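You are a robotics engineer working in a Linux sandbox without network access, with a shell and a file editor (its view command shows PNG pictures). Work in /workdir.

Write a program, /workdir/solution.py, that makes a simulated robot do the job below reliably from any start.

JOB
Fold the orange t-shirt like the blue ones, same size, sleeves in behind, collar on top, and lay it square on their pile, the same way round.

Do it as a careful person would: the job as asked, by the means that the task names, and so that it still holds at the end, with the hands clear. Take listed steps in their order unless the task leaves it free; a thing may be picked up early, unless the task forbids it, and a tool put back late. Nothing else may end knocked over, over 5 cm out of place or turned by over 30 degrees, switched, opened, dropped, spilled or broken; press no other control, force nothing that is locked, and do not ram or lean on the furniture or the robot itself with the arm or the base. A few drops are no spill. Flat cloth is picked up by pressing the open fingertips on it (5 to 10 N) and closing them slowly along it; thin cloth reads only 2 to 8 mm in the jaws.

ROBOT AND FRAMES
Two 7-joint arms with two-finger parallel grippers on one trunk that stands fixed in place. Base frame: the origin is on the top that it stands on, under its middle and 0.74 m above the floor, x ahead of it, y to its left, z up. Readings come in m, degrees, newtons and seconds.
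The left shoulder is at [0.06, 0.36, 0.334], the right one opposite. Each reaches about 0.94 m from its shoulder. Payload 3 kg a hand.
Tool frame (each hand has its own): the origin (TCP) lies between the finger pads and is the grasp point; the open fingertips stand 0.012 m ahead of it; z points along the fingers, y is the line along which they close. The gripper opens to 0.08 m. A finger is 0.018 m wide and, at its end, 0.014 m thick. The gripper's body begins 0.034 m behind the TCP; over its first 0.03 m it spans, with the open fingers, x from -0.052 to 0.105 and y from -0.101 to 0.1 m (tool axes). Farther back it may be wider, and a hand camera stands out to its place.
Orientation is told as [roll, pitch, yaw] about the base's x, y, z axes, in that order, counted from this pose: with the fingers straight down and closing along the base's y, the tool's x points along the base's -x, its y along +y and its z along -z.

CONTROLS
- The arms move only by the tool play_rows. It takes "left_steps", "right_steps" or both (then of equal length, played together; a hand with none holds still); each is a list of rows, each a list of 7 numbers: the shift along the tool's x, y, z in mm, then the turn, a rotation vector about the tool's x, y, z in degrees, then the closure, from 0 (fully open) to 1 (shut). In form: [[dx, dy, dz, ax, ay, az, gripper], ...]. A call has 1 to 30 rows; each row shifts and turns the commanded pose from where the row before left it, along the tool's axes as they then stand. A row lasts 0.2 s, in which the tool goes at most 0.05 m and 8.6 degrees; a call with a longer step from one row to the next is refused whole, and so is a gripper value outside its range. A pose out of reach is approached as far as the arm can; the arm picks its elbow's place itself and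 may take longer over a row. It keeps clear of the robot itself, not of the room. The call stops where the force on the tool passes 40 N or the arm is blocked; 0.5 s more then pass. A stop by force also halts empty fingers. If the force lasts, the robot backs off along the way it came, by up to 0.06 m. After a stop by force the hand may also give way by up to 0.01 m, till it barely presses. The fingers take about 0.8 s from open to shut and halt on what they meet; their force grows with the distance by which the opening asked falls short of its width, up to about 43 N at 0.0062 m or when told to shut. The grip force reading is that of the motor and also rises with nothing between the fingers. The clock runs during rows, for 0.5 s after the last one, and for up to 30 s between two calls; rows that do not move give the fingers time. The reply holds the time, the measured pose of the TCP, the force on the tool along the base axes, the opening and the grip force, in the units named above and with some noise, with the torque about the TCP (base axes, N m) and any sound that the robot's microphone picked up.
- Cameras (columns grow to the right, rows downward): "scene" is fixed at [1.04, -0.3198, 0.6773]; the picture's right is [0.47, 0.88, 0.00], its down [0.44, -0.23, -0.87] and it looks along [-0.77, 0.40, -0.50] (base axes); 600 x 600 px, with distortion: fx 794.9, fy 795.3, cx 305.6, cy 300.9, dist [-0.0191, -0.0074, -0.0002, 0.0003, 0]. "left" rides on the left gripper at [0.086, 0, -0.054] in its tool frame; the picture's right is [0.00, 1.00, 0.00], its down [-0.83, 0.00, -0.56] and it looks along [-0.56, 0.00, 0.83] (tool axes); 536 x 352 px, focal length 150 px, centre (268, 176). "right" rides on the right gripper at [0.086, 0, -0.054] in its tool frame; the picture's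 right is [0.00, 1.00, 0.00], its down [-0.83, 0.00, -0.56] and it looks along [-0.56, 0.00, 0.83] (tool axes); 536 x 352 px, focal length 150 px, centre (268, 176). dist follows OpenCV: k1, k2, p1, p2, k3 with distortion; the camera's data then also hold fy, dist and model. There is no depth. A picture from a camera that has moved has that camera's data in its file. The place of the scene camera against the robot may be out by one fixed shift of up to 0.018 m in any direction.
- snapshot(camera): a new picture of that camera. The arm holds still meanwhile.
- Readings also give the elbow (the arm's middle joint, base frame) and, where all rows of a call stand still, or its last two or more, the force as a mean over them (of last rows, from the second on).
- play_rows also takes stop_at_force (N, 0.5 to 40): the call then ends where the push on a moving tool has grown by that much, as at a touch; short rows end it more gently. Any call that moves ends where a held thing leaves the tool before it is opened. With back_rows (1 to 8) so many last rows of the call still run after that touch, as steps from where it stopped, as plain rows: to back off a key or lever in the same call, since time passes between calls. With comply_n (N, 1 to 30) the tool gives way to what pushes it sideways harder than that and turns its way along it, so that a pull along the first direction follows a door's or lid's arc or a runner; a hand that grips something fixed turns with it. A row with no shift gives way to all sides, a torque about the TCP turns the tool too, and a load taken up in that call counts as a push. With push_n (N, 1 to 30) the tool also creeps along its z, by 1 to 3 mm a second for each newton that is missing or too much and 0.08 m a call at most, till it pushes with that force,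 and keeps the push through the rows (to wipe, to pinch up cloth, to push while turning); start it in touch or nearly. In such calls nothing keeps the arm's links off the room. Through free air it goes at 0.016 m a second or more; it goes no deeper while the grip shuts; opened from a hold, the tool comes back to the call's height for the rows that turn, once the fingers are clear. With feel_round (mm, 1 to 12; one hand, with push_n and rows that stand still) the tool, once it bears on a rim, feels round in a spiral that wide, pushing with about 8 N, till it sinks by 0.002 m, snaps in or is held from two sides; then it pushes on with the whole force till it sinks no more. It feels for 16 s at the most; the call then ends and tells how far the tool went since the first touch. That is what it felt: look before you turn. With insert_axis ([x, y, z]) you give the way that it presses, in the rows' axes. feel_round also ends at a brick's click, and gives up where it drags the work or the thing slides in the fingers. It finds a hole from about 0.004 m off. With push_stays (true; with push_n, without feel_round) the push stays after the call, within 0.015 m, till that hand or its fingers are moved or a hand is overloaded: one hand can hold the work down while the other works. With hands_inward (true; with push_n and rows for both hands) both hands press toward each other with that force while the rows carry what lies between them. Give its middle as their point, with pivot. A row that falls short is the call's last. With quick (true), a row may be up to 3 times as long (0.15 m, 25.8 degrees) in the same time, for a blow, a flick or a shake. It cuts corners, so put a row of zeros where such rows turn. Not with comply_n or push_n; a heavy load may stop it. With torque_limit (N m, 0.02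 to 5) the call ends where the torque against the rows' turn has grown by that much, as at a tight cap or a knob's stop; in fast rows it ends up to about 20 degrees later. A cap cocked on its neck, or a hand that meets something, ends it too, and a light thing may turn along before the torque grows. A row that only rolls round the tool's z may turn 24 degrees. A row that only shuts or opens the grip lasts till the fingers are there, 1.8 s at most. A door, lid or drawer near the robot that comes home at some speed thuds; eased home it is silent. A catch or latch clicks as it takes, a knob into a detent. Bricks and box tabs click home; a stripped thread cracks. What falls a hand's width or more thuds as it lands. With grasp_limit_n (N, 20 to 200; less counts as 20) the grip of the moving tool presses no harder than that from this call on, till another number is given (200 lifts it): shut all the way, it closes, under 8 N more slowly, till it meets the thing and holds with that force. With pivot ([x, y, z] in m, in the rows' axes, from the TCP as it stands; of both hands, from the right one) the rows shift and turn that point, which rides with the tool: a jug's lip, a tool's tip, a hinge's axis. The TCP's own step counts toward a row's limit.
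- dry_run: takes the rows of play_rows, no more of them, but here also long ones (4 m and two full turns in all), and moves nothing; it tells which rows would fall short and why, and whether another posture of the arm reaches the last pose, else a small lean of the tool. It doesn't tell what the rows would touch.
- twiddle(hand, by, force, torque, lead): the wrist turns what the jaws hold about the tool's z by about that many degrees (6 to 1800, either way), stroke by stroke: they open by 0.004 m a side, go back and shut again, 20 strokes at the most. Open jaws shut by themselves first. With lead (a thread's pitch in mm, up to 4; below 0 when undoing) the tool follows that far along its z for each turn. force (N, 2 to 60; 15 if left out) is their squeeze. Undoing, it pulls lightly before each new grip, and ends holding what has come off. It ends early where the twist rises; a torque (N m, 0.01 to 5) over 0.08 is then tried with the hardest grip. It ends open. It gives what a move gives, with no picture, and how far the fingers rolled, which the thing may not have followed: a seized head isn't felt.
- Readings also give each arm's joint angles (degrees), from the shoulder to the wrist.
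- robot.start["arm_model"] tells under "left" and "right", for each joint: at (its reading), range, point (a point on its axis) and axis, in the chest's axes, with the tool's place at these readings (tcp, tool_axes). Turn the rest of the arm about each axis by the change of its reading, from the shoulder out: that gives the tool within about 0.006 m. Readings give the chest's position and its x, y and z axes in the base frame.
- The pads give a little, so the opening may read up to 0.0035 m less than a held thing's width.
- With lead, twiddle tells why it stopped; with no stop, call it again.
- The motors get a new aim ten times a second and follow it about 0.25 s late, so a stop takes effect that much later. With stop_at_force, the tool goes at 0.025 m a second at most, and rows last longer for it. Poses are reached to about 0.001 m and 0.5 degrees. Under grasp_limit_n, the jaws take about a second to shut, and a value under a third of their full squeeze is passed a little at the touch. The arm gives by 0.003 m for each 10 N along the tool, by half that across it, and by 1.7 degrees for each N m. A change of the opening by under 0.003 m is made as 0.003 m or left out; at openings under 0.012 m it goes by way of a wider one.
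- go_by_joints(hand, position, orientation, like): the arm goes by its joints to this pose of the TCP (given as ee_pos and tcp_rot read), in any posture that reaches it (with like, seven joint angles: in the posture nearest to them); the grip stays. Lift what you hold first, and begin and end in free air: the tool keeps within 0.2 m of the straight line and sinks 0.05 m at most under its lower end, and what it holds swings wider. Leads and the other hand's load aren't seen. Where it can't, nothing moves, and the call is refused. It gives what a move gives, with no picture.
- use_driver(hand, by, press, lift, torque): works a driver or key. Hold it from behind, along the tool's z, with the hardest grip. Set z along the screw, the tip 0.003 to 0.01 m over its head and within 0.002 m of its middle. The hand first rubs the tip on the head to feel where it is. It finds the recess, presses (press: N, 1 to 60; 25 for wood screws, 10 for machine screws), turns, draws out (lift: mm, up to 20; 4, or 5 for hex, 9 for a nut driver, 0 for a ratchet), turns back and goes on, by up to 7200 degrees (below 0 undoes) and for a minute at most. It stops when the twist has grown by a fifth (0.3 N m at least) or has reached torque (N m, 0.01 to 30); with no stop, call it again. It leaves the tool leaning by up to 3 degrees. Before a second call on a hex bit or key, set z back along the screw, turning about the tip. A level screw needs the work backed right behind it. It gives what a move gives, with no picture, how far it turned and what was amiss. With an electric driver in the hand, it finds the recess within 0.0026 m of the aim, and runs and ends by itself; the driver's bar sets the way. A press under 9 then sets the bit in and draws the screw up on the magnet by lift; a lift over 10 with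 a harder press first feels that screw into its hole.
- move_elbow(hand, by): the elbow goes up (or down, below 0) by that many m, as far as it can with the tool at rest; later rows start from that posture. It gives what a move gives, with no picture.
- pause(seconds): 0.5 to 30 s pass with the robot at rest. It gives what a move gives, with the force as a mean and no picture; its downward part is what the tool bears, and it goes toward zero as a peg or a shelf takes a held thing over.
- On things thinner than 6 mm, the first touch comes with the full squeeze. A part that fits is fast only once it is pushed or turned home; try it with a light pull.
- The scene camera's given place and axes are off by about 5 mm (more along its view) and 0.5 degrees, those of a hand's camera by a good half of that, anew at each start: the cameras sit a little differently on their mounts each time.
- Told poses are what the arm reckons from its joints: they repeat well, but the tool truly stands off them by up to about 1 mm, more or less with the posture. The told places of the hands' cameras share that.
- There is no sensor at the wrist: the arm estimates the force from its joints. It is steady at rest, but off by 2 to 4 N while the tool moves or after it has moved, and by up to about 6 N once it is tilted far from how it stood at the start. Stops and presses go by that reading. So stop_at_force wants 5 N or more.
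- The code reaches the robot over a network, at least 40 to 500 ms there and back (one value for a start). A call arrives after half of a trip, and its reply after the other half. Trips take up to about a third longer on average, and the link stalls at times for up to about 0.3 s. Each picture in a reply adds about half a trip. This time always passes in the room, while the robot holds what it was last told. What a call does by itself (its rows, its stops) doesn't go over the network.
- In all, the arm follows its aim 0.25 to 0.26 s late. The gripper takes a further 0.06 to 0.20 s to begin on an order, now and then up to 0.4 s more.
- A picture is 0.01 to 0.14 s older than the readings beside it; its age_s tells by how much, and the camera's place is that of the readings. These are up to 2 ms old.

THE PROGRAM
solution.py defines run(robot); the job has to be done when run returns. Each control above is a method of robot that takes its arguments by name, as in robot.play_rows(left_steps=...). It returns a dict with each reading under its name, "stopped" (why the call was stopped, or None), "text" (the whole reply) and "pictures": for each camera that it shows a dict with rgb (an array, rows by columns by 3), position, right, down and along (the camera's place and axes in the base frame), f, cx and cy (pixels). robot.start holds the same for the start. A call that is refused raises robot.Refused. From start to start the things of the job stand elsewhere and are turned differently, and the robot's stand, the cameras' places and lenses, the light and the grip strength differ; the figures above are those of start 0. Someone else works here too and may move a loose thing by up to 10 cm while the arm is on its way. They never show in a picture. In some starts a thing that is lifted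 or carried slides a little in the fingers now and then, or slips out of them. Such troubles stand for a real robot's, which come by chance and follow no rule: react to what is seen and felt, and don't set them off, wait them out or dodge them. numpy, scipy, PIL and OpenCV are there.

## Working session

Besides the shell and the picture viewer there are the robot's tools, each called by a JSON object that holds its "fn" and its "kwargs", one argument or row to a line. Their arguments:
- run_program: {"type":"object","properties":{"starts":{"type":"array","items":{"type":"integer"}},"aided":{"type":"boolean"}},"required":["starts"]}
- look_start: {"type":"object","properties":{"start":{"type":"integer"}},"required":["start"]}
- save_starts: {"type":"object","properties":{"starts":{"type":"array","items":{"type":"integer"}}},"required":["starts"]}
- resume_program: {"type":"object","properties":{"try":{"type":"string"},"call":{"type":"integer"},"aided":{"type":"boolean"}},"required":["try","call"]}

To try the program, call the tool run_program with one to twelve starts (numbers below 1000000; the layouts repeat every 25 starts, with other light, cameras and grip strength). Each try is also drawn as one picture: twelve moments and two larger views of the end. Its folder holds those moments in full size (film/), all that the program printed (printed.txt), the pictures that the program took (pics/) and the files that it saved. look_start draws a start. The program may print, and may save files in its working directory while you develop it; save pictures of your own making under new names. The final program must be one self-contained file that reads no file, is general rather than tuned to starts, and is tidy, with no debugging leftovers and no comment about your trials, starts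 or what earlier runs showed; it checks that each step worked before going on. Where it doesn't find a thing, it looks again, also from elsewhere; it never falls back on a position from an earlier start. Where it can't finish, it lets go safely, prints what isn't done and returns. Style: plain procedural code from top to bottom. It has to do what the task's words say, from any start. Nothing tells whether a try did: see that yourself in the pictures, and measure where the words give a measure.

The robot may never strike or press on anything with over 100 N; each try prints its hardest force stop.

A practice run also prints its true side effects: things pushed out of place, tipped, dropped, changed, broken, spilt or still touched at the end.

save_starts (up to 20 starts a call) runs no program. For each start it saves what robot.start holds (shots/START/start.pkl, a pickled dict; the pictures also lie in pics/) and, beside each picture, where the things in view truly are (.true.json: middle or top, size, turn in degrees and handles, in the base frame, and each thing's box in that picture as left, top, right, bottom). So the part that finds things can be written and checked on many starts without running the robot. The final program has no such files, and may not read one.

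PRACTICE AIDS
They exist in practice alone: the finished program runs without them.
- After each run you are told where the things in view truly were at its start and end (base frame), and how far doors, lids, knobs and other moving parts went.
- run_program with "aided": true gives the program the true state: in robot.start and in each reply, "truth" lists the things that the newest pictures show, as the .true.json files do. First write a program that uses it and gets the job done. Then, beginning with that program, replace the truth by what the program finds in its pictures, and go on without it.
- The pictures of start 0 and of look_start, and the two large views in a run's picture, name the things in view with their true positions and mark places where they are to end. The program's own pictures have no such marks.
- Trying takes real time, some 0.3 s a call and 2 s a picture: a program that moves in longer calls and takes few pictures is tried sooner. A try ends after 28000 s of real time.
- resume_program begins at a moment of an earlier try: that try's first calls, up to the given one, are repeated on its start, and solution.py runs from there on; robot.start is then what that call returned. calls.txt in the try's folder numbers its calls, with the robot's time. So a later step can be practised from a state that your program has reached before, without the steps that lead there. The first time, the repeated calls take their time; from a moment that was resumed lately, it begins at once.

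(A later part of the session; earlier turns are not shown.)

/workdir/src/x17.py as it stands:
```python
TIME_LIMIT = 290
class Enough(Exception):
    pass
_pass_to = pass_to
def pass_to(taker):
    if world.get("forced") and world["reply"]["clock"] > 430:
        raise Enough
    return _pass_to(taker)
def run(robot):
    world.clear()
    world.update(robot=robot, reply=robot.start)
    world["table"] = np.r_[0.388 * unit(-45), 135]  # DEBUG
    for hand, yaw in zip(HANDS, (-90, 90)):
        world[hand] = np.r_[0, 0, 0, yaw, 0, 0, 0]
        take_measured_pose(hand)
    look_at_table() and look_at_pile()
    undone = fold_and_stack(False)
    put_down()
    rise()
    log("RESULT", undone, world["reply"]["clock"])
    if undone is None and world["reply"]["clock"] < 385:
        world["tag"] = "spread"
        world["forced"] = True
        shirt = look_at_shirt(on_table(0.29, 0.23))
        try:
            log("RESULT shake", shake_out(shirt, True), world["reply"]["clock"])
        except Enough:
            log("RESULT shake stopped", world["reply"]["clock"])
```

{"fn": "run_program", "kwargs": {
  "starts": [168,171,172,196,197,175,166,163,162,165,169,170]
}}

```text
start 168: the program ran to its end; ended at 411 s after 251 calls; force stops 0; side effects: none; picture: runs/069_start168/film.png
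truly, at the start (base frame, m): orange t-shirt middle [0.204, 0.0, 0.026], its own corners (two of the hem, then the upper outer ends) [[0.197, 0.017, 0.001], [0.178, -0.047, 0.001], [0.167, -0.087, 0.005], [0.212, 0.098, 0.001]], the middle of its top edge [0.121, -0.079, 0.001], 24% lying open; folded blue t-shirt middle [0.472, 0.183, 0.031], turned 42.0 degrees; folded blue t-shirt middle [0.473, 0.199, 0.01], turned 39.0 degrees
truly, at the end (base frame, m): orange t-shirt middle [0.483, 0.171, 0.059], its own corners (two of the hem, then the upper outer ends) [[0.441, 0.227, 0.049], [0.518, 0.268, 0.047], [0.469, 0.19, 0.056], [0.429, 0.19, 0.055]], the middle of its top edge [0.39, 0.272, 0.042], 28% lying open; folded blue t-shirt middle [0.472, 0.183, 0.031], turned 42.0 degrees; folded blue t-shirt middle [0.473, 0.199, 0.01], turned 39.0 degrees

start 171: the program ran to its end; ended at 346 s after 233 calls; force stops 0; side effects: none; picture: runs/069_start171/film.png
truly, at the start (base frame, m): orange t-shirt middle [0.247, 0.047, 0.026], its own corners (two of the hem, then the upper outer ends) [[0.233, 0.059, 0.001], [0.244, -0.007, 0.001], [0.252, -0.048, 0.005], [0.211, 0.139, 0.001]], the middle of its top edge [0.207, -0.061, 0.001], 24% lying open; folded blue t-shirt middle [0.45, 0.21, 0.031], turned 61.0 degrees; folded blue t-shirt middle [0.44, 0.218, 0.01], turned 59.0 degrees
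truly, at the end (base frame, m): orange t-shirt middle [0.354, 0.071, 0.013], its own corners (two of the hem, then the upper outer ends) [[0.11, 0.012, 0.011], [0.344, -0.194, 0.009], [0.58, 0.096, 0.015], [0.215, 0.258, 0.009]], the middle of its top edge [0.437, 0.219, 0.043], 85% lying open; folded blue t-shirt middle [0.45, 0.21, 0.031], turned 61.0 degrees; folded blue t-shirt middle [0.44, 0.218, 0.01], turned 59.0 degrees

start 172: the program ran to its end; ended at 411 s after 225 calls; force stops 0; side effects: none; picture: runs/069_start172/film.png
truly, at the start (base frame, m): orange t-shirt middle [0.275, -0.012, 0.026], its own corners (two of the hem, then the upper outer ends) [[0.264, 0.004, 0.001], [0.257, -0.062, 0.001], [0.254, -0.104, 0.005], [0.265, 0.087, 0.001]], the middle of its top edge [0.207, -0.105, 0.001], 24% lying open; folded blue t-shirt middle [0.449, 0.184, 0.031], turned 65.0 degrees; folded blue t-shirt middle [0.44, 0.194, 0.01], turned 62.0 degrees
truly, at the end (base frame, m): orange t-shirt middle [0.466, 0.169, 0.058], its own corners (two of the hem, then the upper outer ends) [[0.386, 0.19, 0.048], [0.404, 0.262, 0.06], [0.434, 0.229, 0.059], [0.468, 0.114, 0.055]], the middle of its top edge [0.363, 0.222, 0.043], 27% lying open; folded blue t-shirt middle [0.449, 0.184, 0.031], turned 65.0 degrees; folded blue t-shirt middle [0.44, 0.194, 0.01], turned 62.0 degrees

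start 196: the program ran to its end; ended at 534 s after 279 calls; force stops 0; side effects: none; picture: runs/069_start196/film.png
truly, at the start (base frame, m): orange t-shirt middle [0.247, 0.047, 0.026], its own corners (two of the hem, then the upper outer ends) [[0.233, 0.059, 0.001], [0.244, -0.007, 0.001], [0.252, -0.048, 0.005], [0.211, 0.139, 0.001]], the middle of its top edge [0.207, -0.061, 0.001], 24% lying open; folded blue t-shirt middle [0.45, 0.21, 0.031], turned 61.0 degrees; folded blue t-shirt middle [0.44, 0.218, 0.01], turned 59.0 degrees
truly, at the end (base frame, m): orange t-shirt middle [0.46, 0.201, 0.059], its own corners (two of the hem, then the upper outer ends) [[0.341, 0.147, 0.027], [0.437, 0.265, 0.047], [0.428, 0.226, 0.057], [0.386, 0.186, 0.063]], the middle of its top edge [0.349, 0.27, 0.04], 29% lying open; folded blue t-shirt middle [0.45, 0.209, 0.031], turned 61.0 degrees; folded blue t-shirt middle [0.44, 0.218, 0.01], turned 59.0 degrees

start 197: the program ran to its end; ended at 425 s after 222 calls; force stops 0; side effects: none; picture: runs/069_start197/film.png
truly, at the start (base frame, m): orange t-shirt middle [0.275, -0.012, 0.026], its own corners (two of the hem, then the upper outer ends) [[0.264, 0.004, 0.001], [0.257, -0.062, 0.001], [0.254, -0.104, 0.005], [0.265, 0.087, 0.001]], the middle of its top edge [0.207, -0.105, 0.001], 24% lying open; folded blue t-shirt middle [0.449, 0.184, 0.031], turned 65.0 degrees; folded blue t-shirt middle [0.44, 0.194, 0.01], turned 62.0 degrees
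truly, at the end (base frame, m): orange t-shirt middle [0.477, 0.169, 0.057], its own corners (two of the hem, then the upper outer ends) [[0.397, 0.198, 0.053], [0.421, 0.231, 0.053], [0.435, 0.168, 0.073], [0.458, 0.133, 0.053]], the middle of its top edge [0.365, 0.215, 0.043], 27% lying open; folded blue t-shirt middle [0.449, 0.184, 0.031], turned 65.0 degrees; folded blue t-shirt middle [0.44, 0.194, 0.01], turned 62.0 degrees

start 175: the program ran to its end; ended at 421 s after 254 calls; force stops 0; side effects: none; picture: runs/069_start175/film.png
truly, at the start (base frame, m): orange t-shirt middle [0.247, -0.043, 0.026], its own corners (two of the hem, then the upper outer ends) [[0.24, -0.026, 0.001], [0.221, -0.09, 0.001], [0.211, -0.131, 0.005], [0.254, 0.055, 0.001]], the middle of its top edge [0.164, -0.123, 0.001], 24% lying open; folded blue t-shirt middle [0.373, 0.261, 0.031], turned 66.0 degrees; folded blue t-shirt middle [0.365, 0.271, 0.01], turned 63.0 degrees
truly, at the end (base frame, m): orange t-shirt middle [0.391, 0.251, 0.058], its own corners (two of the hem, then the upper outer ends) [[0.308, 0.269, 0.055], [0.342, 0.322, 0.048], [0.363, 0.286, 0.047], [0.333, 0.222, 0.054]], the middle of its top edge [0.286, 0.316, 0.043], 28% lying open; folded blue t-shirt middle [0.373, 0.261, 0.031], turned 66.0 degrees; folded blue t-shirt middle [0.365, 0.271, 0.01], turned 63.0 degrees

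start 166: the program ran to its end; ended at 402 s after 257 calls; force stops 0; side effects: none; picture: runs/069_start166/film.png
truly, at the start (base frame, m): orange t-shirt middle [0.363, 0.163, 0.026], its own corners (two of the hem, then the upper outer ends) [[0.353, 0.179, 0.001], [0.345, 0.113, 0.001], [0.341, 0.071, 0.005], [0.356, 0.261, 0.001]], the middle of its top edge [0.293, 0.071, 0.001], 24% lying open; folded blue t-shirt middle [0.578, 0.286, 0.031], turned 81.0 degrees; folded blue t-shirt middle [0.572, 0.297, 0.01], turned 78.0 degrees
truly, at the end (base frame, m): orange t-shirt middle [0.601, 0.289, 0.059], its own corners (two of the hem, then the upper outer ends) [[0.517, 0.273, 0.043], [0.545, 0.353, 0.052], [0.598, 0.344, 0.068], [0.556, 0.282, 0.057]], the middle of its top edge [0.48, 0.308, 0.043], 26% lying open; folded blue t-shirt middle [0.578, 0.286, 0.031], turned 81.0 degrees; folded blue t-shirt middle [0.572, 0.297, 0.01], turned 78.0 degrees

start 163: the program ran to its end; ended at 443 s after 283 calls; force stops 0; side effects: kids tee is still touched; picture: runs/069_start163/film.png
truly, at the start (base frame, m): orange t-shirt middle [0.424, 0.089, 0.026], its own corners (two of the hem, then the upper outer ends) [[0.419, 0.107, 0.001], [0.391, 0.047, 0.001], [0.373, 0.008, 0.005], [0.448, 0.184, 0.001]], the middle of its top edge [0.329, 0.024, 0.001], 24% lying open; folded blue t-shirt middle [0.619, 0.354, 0.031], turned 40.0 degrees; folded blue t-shirt middle [0.622, 0.37, 0.01], turned 37.0 degrees
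truly, at the end (base frame, m): orange t-shirt middle [0.256, -0.052, 0.068], its own corners (two of the hem, then the upper outer ends) [[0.209, -0.165, 0.224], [0.265, -0.194, 0.066], [0.239, -0.02, 0.001], [0.246, -0.006, 0.018]], the middle of its top edge [0.275, 0.036, 0.003], 19% lying open; folded blue t-shirt middle [0.619, 0.354, 0.031], turned 40.0 degrees; folded blue t-shirt middle [0.622, 0.37, 0.01], turned 37.0 degrees

start 162: the program ran to its end; ended at 425 s after 245 calls; force stops 0; side effects: none; picture: runs/069_start162/film.png
truly, at the start (base frame, m): orange t-shirt middle [0.221, 0.063, 0.026], its own corners (two of the hem, then the upper outer ends) [[0.211, 0.078, 0.001], [0.205, 0.012, 0.001], [0.202, -0.03, 0.005], [0.21, 0.161, 0.001]], the middle of its top edge [0.155, -0.031, 0.001], 24% lying open; folded blue t-shirt middle [0.464, 0.347, 0.031], turned 20.0 degrees; folded blue t-shirt middle [0.465, 0.355, 0.01], turned 17.0 degrees
truly, at the end (base frame, m): orange t-shirt middle [0.472, 0.323, 0.061], its own corners (two of the hem, then the upper outer ends) [[0.448, 0.393, 0.045], [0.483, 0.384, 0.046], [0.428, 0.348, 0.075], [0.453, 0.369, 0.058]], the middle of its top edge [0.448, 0.439, 0.043], 25% lying open; folded blue t-shirt middle [0.464, 0.347, 0.031], turned 20.0 degrees; folded blue t-shirt middle [0.465, 0.355, 0.01], turned 17.0 degrees

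start 165: the program ran to its end; ended at 402 s after 240 calls; force stops 0; side effects: none; picture: runs/069_start165/film.png
truly, at the start (base frame, m): orange t-shirt middle [0.331, 0.115, 0.026], its own corners (two of the hem, then the upper outer ends) [[0.323, 0.132, 0.001], [0.309, 0.067, 0.001], [0.301, 0.025, 0.005], [0.332, 0.214, 0.001]], the middle of its top edge [0.255, 0.03, 0.001], 24% lying open; folded blue t-shirt middle [0.529, 0.412, 0.031], turned 72.0 degrees; folded blue t-shirt middle [0.524, 0.425, 0.01], turned 69.0 degrees
truly, at the end (base frame, m): orange t-shirt middle [0.538, 0.413, 0.058], its own corners (two of the hem, then the upper outer ends) [[0.445, 0.386, 0.046], [0.477, 0.484, 0.054], [0.49, 0.437, 0.047], [0.503, 0.412, 0.055]], the middle of its top edge [0.428, 0.452, 0.043], 28% lying open; folded blue t-shirt middle [0.529, 0.412, 0.031], turned 72.0 degrees; folded blue t-shirt middle [0.524, 0.425, 0.01], turned 69.0 degrees

start 169: the program ran to its end; ended at 461 s after 281 calls; force stops 0; side effects: kids tee is still touched; picture: runs/069_start169/film.png
truly, at the start (base frame, m): orange t-shirt middle [0.315, 0.08, 0.026], its own corners (two of the hem, then the upper outer ends) [[0.314, 0.099, 0.001], [0.275, 0.045, 0.001], [0.251, 0.011, 0.005], [0.356, 0.17, 0.001]], the middle of its top edge [0.21, 0.034, 0.001], 24% lying open; folded blue t-shirt middle [0.542, 0.285, 0.031], turned 49.0 degrees; folded blue t-shirt middle [0.536, 0.298, 0.01], turned 46.0 degrees
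truly, at the end (base frame, m): orange t-shirt middle [0.241, -0.075, 0.078], its own corners (two of the hem, then the upper outer ends) [[0.237, -0.135, 0.232], [0.295, -0.161, 0.056], [0.315, 0.051, 0.001], [0.228, -0.129, 0.01]], the middle of its top edge [0.232, 0.012, 0.005], 18% lying open; folded blue t-shirt middle [0.542, 0.285, 0.031], turned 49.0 degrees; folded blue t-shirt middle [0.536, 0.298, 0.01], turned 46.0 degrees

start 170: the program ran to its end; ended at 433 s after 261 calls; force stops 0; side effects: kids tee is still touched; picture: runs/069_start170/film.png
truly, at the start (base frame, m): orange t-shirt middle [0.304, -0.027, 0.026], its own corners (two of the hem, then the upper outer ends) [[0.303, -0.008, 0.001], [0.262, -0.061, 0.001], [0.237, -0.095, 0.005], [0.347, 0.062, 0.001]], the middle of its top edge [0.197, -0.07, 0.001], 24% lying open; folded blue t-shirt middle [0.515, 0.321, 0.031], turned 52.0 degrees; folded blue t-shirt middle [0.507, 0.333, 0.01], turned 49.0 degrees
truly, at the end (base frame, m): orange t-shirt middle [0.297, 0.07, 0.043], its own corners (two of the hem, then the upper outer ends) [[0.296, -0.147, 0.008], [0.29, -0.003, 0.001], [0.332, 0.165, 0.032], [0.241, -0.026, 0.005]], the middle of its top edge [0.305, 0.179, 0.002], 24% lying open; folded blue t-shirt middle [0.515, 0.321, 0.031], turned 52.0 degrees; folded blue t-shirt middle [0.507, 0.333, 0.01], turned 49.0 degrees
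```

```bash
cd /workdir; for d in runs/069_start*; do echo "== $d L$(( ${d##*start} % 25 ))"; awk '/^move t/{t=$3} /^shake/{printf "[%d]SHAKE%s ", t, ($2=="None"?"-none":"")} /^tip/{printf "%s%.2f ", substr($2,1,1), $NF} /^taker None/{printf "noPose "} /^MISSED/{printf "miss "} /^lane/{printf "%s(%.2f)@%d ", $3,$4,t} /^shirt/{printf "{%.3f %s} ", $2, $NF} /^PUSH/{printf "push "} /^side/{printf "side%s%s ", $2, (NF>16?"LR":substr($3,3,1))} /^END/{printf "\n  %s", $0} /^RESULT/{printf "\n  %s ", $0}' $d/log.txt; echo; done; H=0.17 FLOW=1 python3 dev/close.py 069 "_end" 400 4
```

```text
== runs/069_start162 L12
{0.034 0.0} push {0.036 0.0} tips(0.29)@80 {0.058 0.059} hem(0.28)@128 {0.124 0.98} side-1LR side1LR 
  END proud [-0.007, 0.001, 0.017, -0.004] box [-0.014, 0.002] -4.074 0.22 0.174 out 0.009 print [-0.03, -0.003]
  RESULT None 424.1 
== runs/069_start163 L13
{0.035 0.0} tips(0.29)@46 {0.063 0.139} hem(0.28)@87 {0.136 0.975} side-1LR side1LR 
  END proud [0.007, -0.002, -0.001, -0.004] box [0.001, 0.002] 0.556 0.219 0.172 out 0.007 print [-0.029, -0.017]
  RESULT None 342.6 [348]SHAKE-none [355]SHAKE r0.13 r0.30 l0.24 
  RESULT shake stopped 443.2 
== runs/069_start165 L15
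{0.034 0.0} tips(0.27)@54 {0.061 0.183} hem(0.28)@98 {0.133 1.0} side-1LR side1LR 
  END proud [0.01, 0.011, 0.003, 0.006] box [-0.0, 0.004] 3.893 0.22 0.186 out 0.011 print [-0.031, 0.013]
  RESULT None 401.1 
== runs/069_start166 L16
{0.035 0.0} tips(0.29)@52 {0.062 0.084} hem(0.28)@96 {0.124 0.936} hem(0.30)@146 {0.130 1.0} side-1LR side1LR 
  END proud [-0.001, 0.002, 0.009, -0.004] box [-0.01, 0.003] 1.676 0.22 0.175 out 0.01 print [-0.032, 0.005]
  RESULT None 401.3 
== runs/069_start168 L18
{0.034 0.0} push {0.036 0.0} tips(0.27)@65 {0.062 0.094} hem(0.26)@109 {0.120 0.985} side-1LR side1r side1r 
  END proud [0.011, 0.012, 0.005, -0.0] box [0.002, 0.005] -1.741 0.233 0.182 out 0.008 print [-0.027, -0.015]
  RESULT None 410.6 
== runs/069_start169 L19
{0.036 0.0} tips(0.28)@47 {0.064 0.158} hem(0.29)@90 {0.138 0.985} side-1LR side1LR 
  END proud [0.017, 0.002, 0.001, 0.008] box [0.006, -0.004] 2.254 0.234 0.182 out 0.008 print [-0.033, -0.015]
  RESULT None 359.7 [366]SHAKE-none [375]SHAKE r0.12 r0.28 l0.24 
  RESULT shake stopped 460.5 
== runs/069_start170 L20
{0.034 0.0} tips(0.27)@52 {0.055 0.02} hem(0.27)@93 {0.128 0.965} side-1LR side1LR 
  END proud [0.01, -0.005, 0.01, 0.011] box [-0.003, -0.008] 0.594 0.237 0.184 out 0.008 print [-0.027, 0.006]
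  RESULT None 368.0 [374]SHAKE-none [381]SHAKE r0.14 r0.29 
  RESULT shake stopped 432.9 
== runs/069_start171 L21
{0.035 0.0} push {0.037 0.0} tips(0.30)@89 {0.060 0.218} hem(0.29)@138 {0.098 0.639} hem(0.31)@198 {0.116 0.752} hem(0.29)@262 {0.127 1.0} side(0.33)@325 
  RESULT the orange shirt could not be spread out 345.9 
== runs/069_start172 L22
{0.033 0.0} tips(0.28)@61 {0.048 0.0} hem(0.29)@114 {0.117 0.955} side-1LR side1LR 
  END proud [-0.006, 0.003, 0.007, 0.017] box [-0.012, -0.005] 2.452 0.21 0.193 out 0.01 print [-0.035, 0.004]
  RESULT None 410.7 
== runs/069_start175 L0
{0.034 0.0} push {0.037 0.0} tips(0.28)@78 {0.053 0.0} hem(0.22)@122 {0.114 0.817} side-1LR side1r side1r 
  END proud [-0.003, 0.006, 0.008, 0.007] box [-0.008, 0.002] -2.336 0.223 0.188 out 0.008 print [-0.036, 0.007]
  RESULT None 420.3 
== runs/069_start196 L21
{0.034 0.0} tips(0.27)@65 {0.066 0.218} hem(0.28)@127 {0.112 0.965} hem(0.29)@186 {0.125 0.985} side-1LR side1r side1r side1r 
  END proud [0.013, 0.006, 0.009, 0.02] box [-0.001, -0.004] 2.577 0.236 0.186 out 0.013 print [-0.02, 0.001]
  RESULT None 533.4 
== runs/069_start197 L22
{0.034 0.0} tips(0.29)@57 {0.054 0.0} hem(0.27)@108 {0.124 0.881} side-1LR side1LR 
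  END proud [-0.012, 0.003, 0.015, 0.006] box [-0.019, -0.001] 0.291 0.217 0.182 out 0.012 print [-0.033, -0.017]
  RESULT None 424.1 
```

View /workdir/my/a.png

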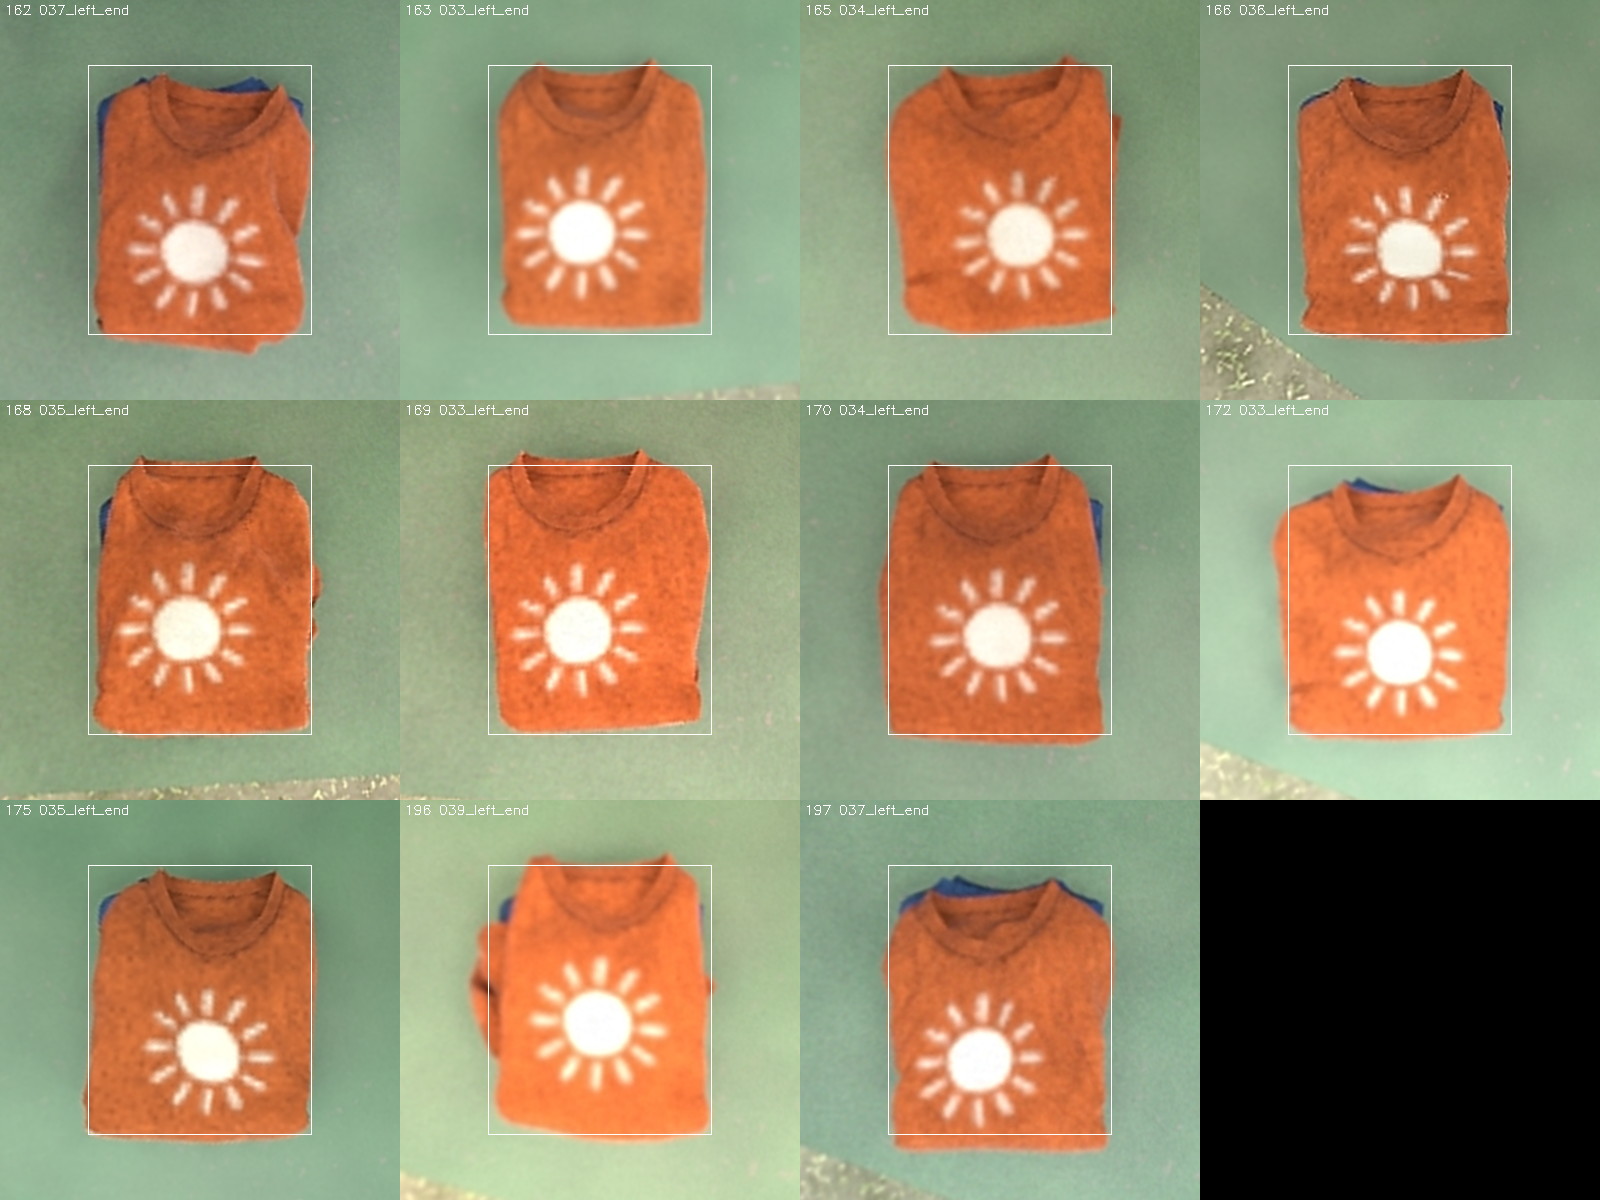

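```bash
cd /workdir/src; wc -l p*.py x17.py; cat build.sh; cat p0_head.py p9_run.py
```

```text
   76 p0_head.py
  242 p1_see.py
  416 p2_move.py
  245 p3_spread.py
  308 p4_fold.py
   18 p9_run.py
   28 x17.py
 1333 total
#!/bin/bash
cd /workdir/src; cat p0_head.py p1_see.py p2_move.py p3_spread.py $(ls p4*.py p5*.py 2>/dev/null) ${1:-p9_run.py} > ../solution.py; python3 -m py_compile ../solution.py && wc -l ../solution.py
"""Spread the orange t-shirt, fold it like the blue ones and lay it on their pile.

Lengths are in metres, angles in degrees. A heading is a direction on the table, counted from the
base's x axis. A place on the shirt is (a, b): a from the hem toward the collar, b to the right.
"""
import itertools
import pickle  # DEBUG

import cv2
import numpy as np
from scipy import ndimage, optimize
from scipy.spatial.transform import Rotation

HANDS = ("left", "right")
OTHER = {"left": "right", "right": "left"}
SHOULDER = {"left": np.array([0.06, 0.36, 0.334]), "right": np.array([0.06, -0.36, 0.334])}
DOWN = np.diag([-1.0, 1.0, -1.0])
PILE_TOP = 0.042
APART, FOREARM = 0.172, 0.02    # the room that the arms need between them, and what a forearm needs more
TILT = 30                       # the hands' lean while they lay the packet on the pile
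TIME_LIMIT, ATTEMPTS = 3000, 3

# The underside of a hand in its tool frame, without the fingers: the body and the camera.
UNDERSIDE = np.array([(x, y, -0.034) for x in (-0.05, 0, 0.035) for y in np.linspace(-0.1, 0.1, 7)]
                     + [(x, y, -0.034) for x in (0.07, 0.107) for y in (-0.03, 0.03)])

# Half the outline of the flat shirt, without its sleeve.
HALF_WIDTH, LENGTH = 0.158, 0.43
BODY = np.array([(0, 0), (0, HALF_WIDTH), (0.25, HALF_WIDTH), (0.39, 0.13), (LENGTH, 0.047), (0.415, 0)])

# Pictures are redrawn as maps of the table with square cells.
CELL = 0.002
CORNER = np.array([-0.1, -0.4])
GRID = np.stack(np.meshgrid(np.arange(-0.1, 0.95, CELL), np.arange(-0.4, 0.75, CELL), indexing="ij"), -1)

world = {}              # the robot, its last reply, the commanded poses, the table and the pile


def log(*words):  # DEBUG
    with open("log.txt", "a") as f:  # DEBUG
        print(*[np.round(w, 3).tolist() if isinstance(w, (np.ndarray, float)) else {k[0]: np.round(v, 3).tolist() for k, v in w.items()} if isinstance(w, dict) and "name" not in w else w for w in words], file=f)  # DEBUG
# DEBUG
# DEBUG
# ---------------------------------------------------------------- plane geometry

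def unit(angle):
    return np.array([np.cos(np.radians(angle)), np.sin(np.radians(angle))])


def heading(vector):
    return float(np.degrees(np.arctan2(vector[1], vector[0])))


def wrap(angle, near=0.0):
    return (angle - near + 180) % 360 - 180 + near


def place(frame, ab):
    """Base coordinates of points (a, b) in a frame (x, y, heading)."""
    ab = np.asarray(ab, float)
    return np.asarray(frame[:2]) + ab[..., :1] * unit(frame[2]) + ab[..., 1:] * unit(frame[2] - 90)


def local(frame, xy):
    """The reverse of place."""
    d = np.asarray(xy, float) - frame[:2]
    return np.stack([d @ unit(frame[2]), d @ unit(frame[2] - 90)], -1)


def along_path(points, spacing=0.005):
    points = np.asarray(points, float)
    gone = np.r_[0, np.cumsum(np.linalg.norm(np.diff(points, axis=0), axis=1))]
    steps = np.arange(0, gone[-1], spacing)
    return np.stack([np.interp(steps, gone, points[:, k]) for k in (0, 1)], -1)


def run(robot):
    world.clear()
    world.update(robot=robot, reply=robot.start)
    world["table"] = np.r_[0.388 * unit(-45), 135]  # DEBUG
    for hand, yaw in zip(HANDS, (-90, 90)):
        world[hand] = np.r_[0, 0, 0, yaw, 0, 0, 0]
        take_measured_pose(hand)
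    if not (look_at_table() and look_at_pile()):
        print("Not done: the table or the pile of blue shirts was not found.")
        return
    for attempt in range(ATTEMPTS):
        undone = fold_and_stack(attempt > 0)
        put_down()
        log("RESULT", undone, world["reply"]["clock"])  # DEBUG
        if undone is None or world["reply"]["clock"] > TIME_LIMIT - 600:
            break
    rise()
    print(f"Not done: {undone}." if undone else "The shirt lies folded on the pile.")
```

```bash
cd /workdir/src; cat p4_fold.py
```

```text
# ---------------------------------------------------------------- folding

def sleeve_spots(mask, frame, side):
    """Places to pinch the end of a sleeve, best first; nearer to the body its end would trail behind."""
    rim = local(frame, outline(mask))
    tip, spots = np.max(side * rim[rim[:, 0] > 0.18, 1]), []
    insets = [0.02] + [inset for inset in (0.035, 0.05, 0.065) if tip - inset > HALF_WIDTH + 0.02]
    for inset, share in sorted(itertools.product(insets, (0.5, 0.25, 0.8)), key=lambda p: p[0] + abs(p[1] - 0.5) / 9):
        b = side * (tip - inset)
        spots.append((np.interp(share, (0, 1), span(mask, frame, b, 0.23, 0.42)), b))
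    log("sleeve", side, float(tip), np.array(spots[0]))  # DEBUG
    return [place(frame, spot) for spot in spots if np.isfinite(spot).all()]


def hem_spots(mask, frame, side):
    """Places to pinch a corner of the hem, best first."""
    spots = []
    for inset in (0.013, 0.023, 0.033):
        b = side * (side_at(mask, frame, 0.035, side) - inset)
        spots.append((span(mask, frame, b - side * 0.015, -0.04, 0.1)[0] + 0.025, b))
    return [place(frame, spot) for spot in spots if np.isfinite(spot).all()]


def edge_beside(picture, height, frame, a, side):
    """How far from the shirt's middle a picture shows the cloth's edge at the place a, taken to lie at this height."""
    rgb, seen = redraw(picture, height)
    ab = local(frame, GRID[ndimage.binary_opening(is_orange(rgb) & seen, iterations=2)])
    return np.max(side * ab[np.abs(ab[:, 0] - a) < 0.03, 1], initial=0)


def side_poses(hand, spots, frame):
    return touch_poses(hand, spots, frame[2] - 180 * (hand == "left"), 0.04, turns=(0, 20, -20, -45, -70, -90))


def turn_over(spots, lines, frame, side, first_fold):
    """Pinch at each hand's spots and turn that cloth onto the back, till its fold lies at b = side * that hand's line.

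    If the other side is folded already, the place of that first fold tells how far the shirt slides meanwhile.
    A sleeve that is turned by itself goes further in and toward the collar, which draws the side seam along.
    """
    yaws = {"left": frame[2] - 180, "right": frame[2]}
    low = come_over({hand: side_poses(hand, spots[hand], frame) for hand in spots})
    log("side", side, lines, low)  # DEBUG
    if low is None or not pinch(low):
        return
    inward, radius, ahead = -side * unit(frame[2] - 90), {}, np.zeros(2)
    for hand, pose in low.items():
        a, b = local(frame, pose[:2])
        if len(low) == 1 and a > 0.2 and side * b > HALF_WIDTH:
            lines, ahead = {hand: lines[hand] - 0.012}, np.clip(0.32 - a, 0, 0.03) * unit(frame[2])
        radius[hand] = max(0.02, side * b - lines[hand] - 0.02)
    move([{hand: reaching(hand, pose[:2] + radius[hand] * (1 - np.cos(np.pi * share)) * inward + share * ahead,
                          pose[2] + share * (0.045 - pose[2]) + 0.7 * radius[hand] * np.sin(np.pi * share),
                          pose[3] + share * (yaws[hand] - pose[3]))
           for hand, pose in low.items()} for share in np.linspace(0.1, 1, 10)])
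    spare = dict.fromkeys(low, 0.045)
    for _ in range(3):
        world["tag"] = "raw_fold"  # DEBUG
        further = {}
        for hand in low:
            picture, (a, b) = photo(hand), local(frame, world[hand][:2])
            slid = first_fold[hand] and max(-0.008, first_fold[hand] - edge_beside(picture, 0.004, frame, a, -side))
            more = min(1.6 * (edge_beside(picture, 0.021, frame, a, side) - lines[hand] - slid), 0.06 + side * b, spare[hand])
            log("more", hand, float(more), local(frame, world[hand][:2]), float(slid))  # DEBUG
            if more > 0.007 and holding([hand]):
                further[hand] = reaching(hand, world[hand][:2] + more * inward, 0.045, yaws[hand])
                spare[hand] -= more
        if not further:
            break
        move([further], step=0.02)
    move([{hand: reaching(hand, world[hand][:2], 0.024, yaws[hand]) for hand in low}])
    log("held", holding(low))  # DEBUG
    let_go(0.04)


def fold_side(shirt, side, width, narrower):
    """Fold one side in to this width, counted from the middle or from the first fold, and look till it stays there.

    The hem and the sleeve are drawn in by narrower more. The right hand takes the hem and the left one the sleeve;
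    if the left can't get at it, the right comes back for it.
    """
    frame = shirt["frame"]
    parts = (hem_spots, 0.03, 0.15, ["right"]), (sleeve_spots, 0.2, 0.36, HANDS if side < 0 else HANDS[::-1])
    for _ in range(4):
        mask, spots, lines, first_fold, unfolded = shirt["mask"], {}, {}, {}, False
        for (find, low, high, hands), less in zip(parts, narrower):
            fold = np.mean([side_at(mask, frame, low + a, -1) for a in (0.02, 0.07)]) if side > 0 else 0
            reach = np.nan_to_num([side_at(mask, frame, a, side) for a in np.arange(low, high, 0.01)]).max()
            log("reach", side, float(reach), float(fold))  # DEBUG
            if fold + reach > width + 0.017:
                found, unfolded = find(mask, frame, side), True
                hand = next((hand for hand in hands if hand not in spots and side_poses(hand, found, frame)), None)
                if hand:
                    spots[hand], lines[hand], first_fold[hand] = found, width - less - fold, fold
        if not spots:
            return None if unfolded else dict(shirt, frame=frame)
        turn_over(spots, lines, frame, side, first_fold)
        world["tag"] = "strip" if side > 0 else "first"  # DEBUG
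        shirt = look_at_shirt(place(frame, (0.21, 0)), 0.45, 0.008)
        if shirt is None:
            break
    return None


def fold_near_side(shirt):
    """Fold the side toward the robot's middle, then draw the shirt in so that its far side lies open."""
    frame, half = shirt["frame"], world["pile"]["width"] / 2
    if fold_side(shirt, -1, half, (0.02, 0.006)) is None:
        return None
    lane = np.clip(free_lane(0.25, np.arange(0.02, 0.4, 0.04)), 0.165, 0.19)
    goal = np.r_[on_table(lane, 0.025), world["table"][2]]
    for _ in range(3):
        draw_to(frame, goal)
        world["tag"] = "near"  # DEBUG
        shirt = look_at_shirt(place(goal, (0.21, 0)), 0.45)
        if shirt is None:
            return None
        frame, agreed = fit_flat(shirt["mask"], [goal[2]], (1,))
        edge = np.array([side_at(shirt["mask"], frame, a, -1) for a in (0.04, 0.12, 0.2, 0.28)])
        off = local(goal, place(frame, [(0, 0), (0.33, 0)])) - [(0, 0), (0.33, 0)]
        log("near edge", edge, frame, float(agreed), "lane", float(lane), "off", off)  # DEBUG
        if np.abs(off[:, 0]).max() < 0.02 and np.abs(off[:, 1]).max() < 0.03:
            break
    return dict(shirt, frame=frame) if agreed > 0.75 and np.all(np.abs(edge - half + np.linspace(0.018, 0.006, 4)) < 0.025) else None


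def fold_far_side(shirt):
    """Fold the other side, which leaves a strip as wide as the pile."""
    strip = fold_side(shirt, 1, world["pile"]["width"], (0.032, 0.006))
    if strip: log("edges", np.array([[side_at(strip["mask"], strip["frame"], a, s) for a in (0.04, 0.12, 0.2, 0.28, 0.36)] for s in (-1, 1)]))  # DEBUG
    return strip and squared(strip, shirt["frame"][2], 0.41, 0.05)


def squared(shirt, toward, length, leeway):
    """The shirt with the frame of its middle, if it is a rectangle of the pile's width and this length; else None."""
    frame, long, wide = box(shirt["mask"], toward)
    out = beyond(frame, long, wide, outline(shirt["mask"]))
    log("box", frame, long, wide, "out", out.max(), "in", out.min(), np.array(bounds(shirt["mask"], frame[2])[1:]))  # DEBUG
    if abs(long - length) > leeway or abs(wide - world["pile"]["width"]) > 0.035 or out.max() > 0.03:
        return None
    return dict(shirt, frame=frame)


def end_poses(shirt, inset, opening):
    """Touch poses for both hands, level with each other, on the corners at the end away from the collar."""
    mask, frame = shirt["mask"], shirt["frame"]
    end = np.nanmax([span(mask, frame, b, -0.26, 0)[0] for b in (-0.055, 0, 0.055)])
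    sides = np.array([side * side_at(mask, frame, end + 0.03, side) for side in (1, -1)])
    spots = np.c_[[end + inset] * 2, sides.mean() + np.array([1, -1]) * max(0.067, np.ptp(sides) / 2 - 0.022)]
    spots[:, 0] += max(0, 0.01 - local(world["table"], place(frame, spots))[:, 0].min())
    yaw = wrap(2 * (frame[2] - 90), 90) / 2
    spots = sorted(place(frame, spots), key=lambda spot: -spot @ unit(yaw))
    leans, tilt = (-6, -3, -9, 0, -12, -15, 6, -18), -2.5 * unit(frame[2])
    return {hand: touch_poses(hand, [spot, spot - 0.008 * unit(way)], way, opening, leans, (0,), tilt)
            for hand, spot, way in zip(HANDS, spots, (yaw - 180, yaw))}


def move_out(strip):
    """Slide the strip away from the robot's stand, to where both hands can work beside each other."""
    goal = np.r_[on_table(np.clip(free_lane(0.12, np.arange(0.02, 0.46, 0.04)), 0.2, 0.235), 0.025), world["table"][2]]
    for _ in range(2):
        frame = np.r_[place(strip["frame"], (-LENGTH / 2, 0)), strip["frame"][2]]
        log("out", local(goal, frame[:2]), frame[2])  # DEBUG
        if local(goal, frame[:2])[1] > -0.02:
            break
        draw_to(frame, goal)
        world["tag"] = "out"  # DEBUG
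        strip = look_at_shirt(place(goal, (0.21, 0)), 0.45, 0.008)
        strip = strip and squared(strip, goal[2], 0.41, 0.05)
        if strip is None:
            break
    return strip


def under_hands(frame, height):
    """The cloth below the two holding hands, each side of the frame's axis as the hand on that side sees it."""
    b = local(frame, GRID)[..., 1]
    halves = [is_orange(rgb) & seen & (np.abs(b - side * 0.085) <= 0.085)
              for hand, side in zip(HANDS, (1, -1)) for rgb, seen in [redraw(photo(hand), height)]]
    return ndimage.binary_opening(halves[0] | halves[1], iterations=2)


def fold_in_half(strip):
    """Lift the hem, look where that has drawn the collar, and lay the hem just short of it, with a square crease."""
    low = come_over(end_poses(strip, 0.003, 0.05))
    log("half", low)  # DEBUG
    if low is None or not pinch(low, 8.0, 0.004):
        return None
    hem, gap, splay = grasp_frame()
    carry(hem, gap, [(0, 0.02), (-0.025, 0.1), (-0.06, 0.2)], splay)
    world["tag"] = "up"  # DEBUG
    lying = under_hands(hem, 0.008)
    if not holding(HANDS) or area(lying) < 0.02:
        carry(hem, gap, [(-0.06, 0.2), (0.05, 0.06)], splay)
        return None
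    top = follow_collar(strip, lying)
    log("top", local(hem, top[:2]), top[2] - hem[2])  # DEBUG
    carry(top, gap, [(local(top, hem[:2])[0] - 0.06, 0.2), (-0.22, 0.185), (-0.09, 0.1)], splay, 0.03)
    world["tag"] = "loop"  # DEBUG
    loop = under_hands(top, 0.02)
    crease = np.nan_to_num([span(loop, top, b, -0.32, -0.1)[0] for b in (0.06, -0.06)], nan=-0.235)
    end = np.clip(-0.03 - 2 * (world["pile"]["length"] + 0.013 + crease.mean()), -0.075, -0.025)
    skew = np.clip(np.degrees(1.1 * (crease[1] - crease[0]) / gap), -8, 8)
    log("crease", crease, float(end), float(skew) / 1000)  # DEBUG
    move([both(place(top, (end, 0)), top[2] - 90 + skew, gap, z, splay) for z in (0.055, 0.035)], step=0.02)
    let_go(0.04)
    world["tag"] = "packet"  # DEBUG
    packet = look_at_shirt(place(top, (-0.11, 0)), 0.38, 0.015)
    if packet: log("final crease", np.array([span(packet["mask"], top, b, -0.32, -0.1)[0] for b in (0.06, -0.06)]))  # DEBUG
    return packet and squared(packet, top[2], world["pile"]["length"] - 0.025, 0.025)


def turn_round(packet):
    """Turn the packet on the table till its folded end lies away from the front edge."""
    lanes = np.arange(0.23, 0.155, -0.005)
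    lane = next((lane for lane in lanes if off_pile(on_table(lane, 0.15)) > 0.155), lanes[-1])
    goal = np.r_[on_table(lane, 0.15), world["table"][2] - 182]
    for _ in range(3):
        turn = 1.03 * (goal[2] - packet["frame"][2])
        low = come_over({"right": touch_poses("right", [packet["frame"][:2]], 120 - turn / 2, 0.08, (0,))})
        if low is None:
            return None
        slide(low, [{"right": changed(low["right"], goal[:2], turn=by)} for by in (0, turn)], 0.016)
        world["tag"] = "turned"  # DEBUG
        packet = look_at_shirt(goal[:2], 0.38, 0.015)
        packet = packet and squared(packet, goal[2], world["pile"]["length"] - 0.025, 0.025)
        if packet is None or abs(packet["frame"][2] - goal[2]) < 10:
            return packet
    return None


def lay_on_pile(packet):
    """Lift the packet by its folded end and trail it over the pile from the collar end, so that it turns face up."""
    world["tag"] = "pile"  # DEBUG
    if not look_at_pile():
        return None
    low = come_over(end_poses(packet, 0.007, 0.06))
    log("stack", low)  # DEBUG
    if low is None or not pinch(low, 6.0, 0.008):
        return None
    fold, gap, splay = grasp_frame()
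    gap += 0.004
    carry(fold, gap, [(0, 0.02), (0, 0.08), (-0.04, 0.17), (-0.06, 0.28)], splay, 0.045)
    pile = world["pile"]["frame"].copy()
    pile[2] = wrap(pile[2], world["table"][2])
    start, goal = np.r_[grasp_frame()[0], 0], np.r_[place(pile, (-0.04, 0)), pile[2], TILT]
    if holding(HANDS) and move([both(frame[:2], frame[2] - 90, gap, 0.32, splay, frame[3]) for frame in np.linspace(start, goal, 9)]):
        for reach in np.arange(0.13, 0.075, -0.01):
            way = np.array([(-0.04, 0.275), (reach - 0.005, 0.255), (reach, 0.225), (min(reach - 0.01, 0.095), 0.18),
                            (-0.045, 0.055), (-0.087, 0.03)]) + [0, PILE_TOP]
            if in_reach([both(place(pile, (a, 0)), pile[2] - 90, gap, z, splay, TILT) for a, z in way[1:4]]):
                break
        log("reach", float(reach))  # DEBUG
        carry(pile, gap, way, splay, tilt=TILT)
    put_down()
    return packet if lies_neatly() else None


def lies_neatly():
    """Whether the shirt lies square on the pile and has its size, with the print up and in the middle."""
    pile = world["pile"]
    world["tag"] = "end"  # DEBUG
    picture = look("left", pile["frame"][:2], 0.4)
    shirt = find_shirt(picture, PILE_TOP + 0.008)
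    if shirt is None or shirt["print"] is None or pile_has_moved(picture, 0.02):
        return False
    rim, size = outline(shirt["mask"]), np.array([pile["length"], pile["width"]])
    ab = local(pile["frame"], rim)
    proud = np.r_[ab.max(0), -ab.min(0)] - np.tile(size, 2) / 2
    frame, length, width = box(shirt["mask"], pile["frame"][2])
    log("END proud", proud, "box", local(pile["frame"], frame[:2]), frame[2] - pile["frame"][2], length, width, "out", beyond(frame, length, width, rim).max(), "print", local(frame, shirt["print"]))  # DEBUG
    return (np.abs(proud).max() < 0.024 and np.abs([length, width] - size).max() < 0.024
            and beyond(frame, length, width, rim).max() < 0.015 and abs(local(frame, shirt["print"])[1]) < 0.022)


def look_at_table():
    """Find the table's front edge, first from where the hands are, then from above it; tell whether it was found."""
    for hand, lift in (("left", 0), ("right", 0), ("right", 0.08), ("right", 0.08)):
        if lift:
            move([{hand: changed(world[hand], z=world[hand][2] + lift)}])
        rough = find_table(photo(hand))
        if rough is not None:
            world["table"] = rough
            fine = find_table(look("right", on_table(0.29, 0.23), 0.5))
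            world["table"] = rough if fine is None else fine
            log("table", rough, world["table"])  # DEBUG
            return True
    return False


def fold_and_stack(tangled):
    """One go at the whole job; give what is left undone, or None."""
    shirt = spread(tangled)
    if shirt is None:
        return "the orange shirt could not be spread out"
    for step, undone in ((fold_near_side, "its first side is not folded in"),
                         (fold_far_side, "its second side is not folded in"),
                         (move_out, "it is not folded in half"),
                         (fold_in_half, "it is not folded in half"),
                         (turn_round, "it is folded, but not on the pile"),
                         (lay_on_pile, "it does not lie neatly on the pile")):
        log("STEP", step.__name__, world["reply"]["clock"])  # DEBUG
        shirt = step(shirt)
        if shirt is None:
            return undone
    return None
```

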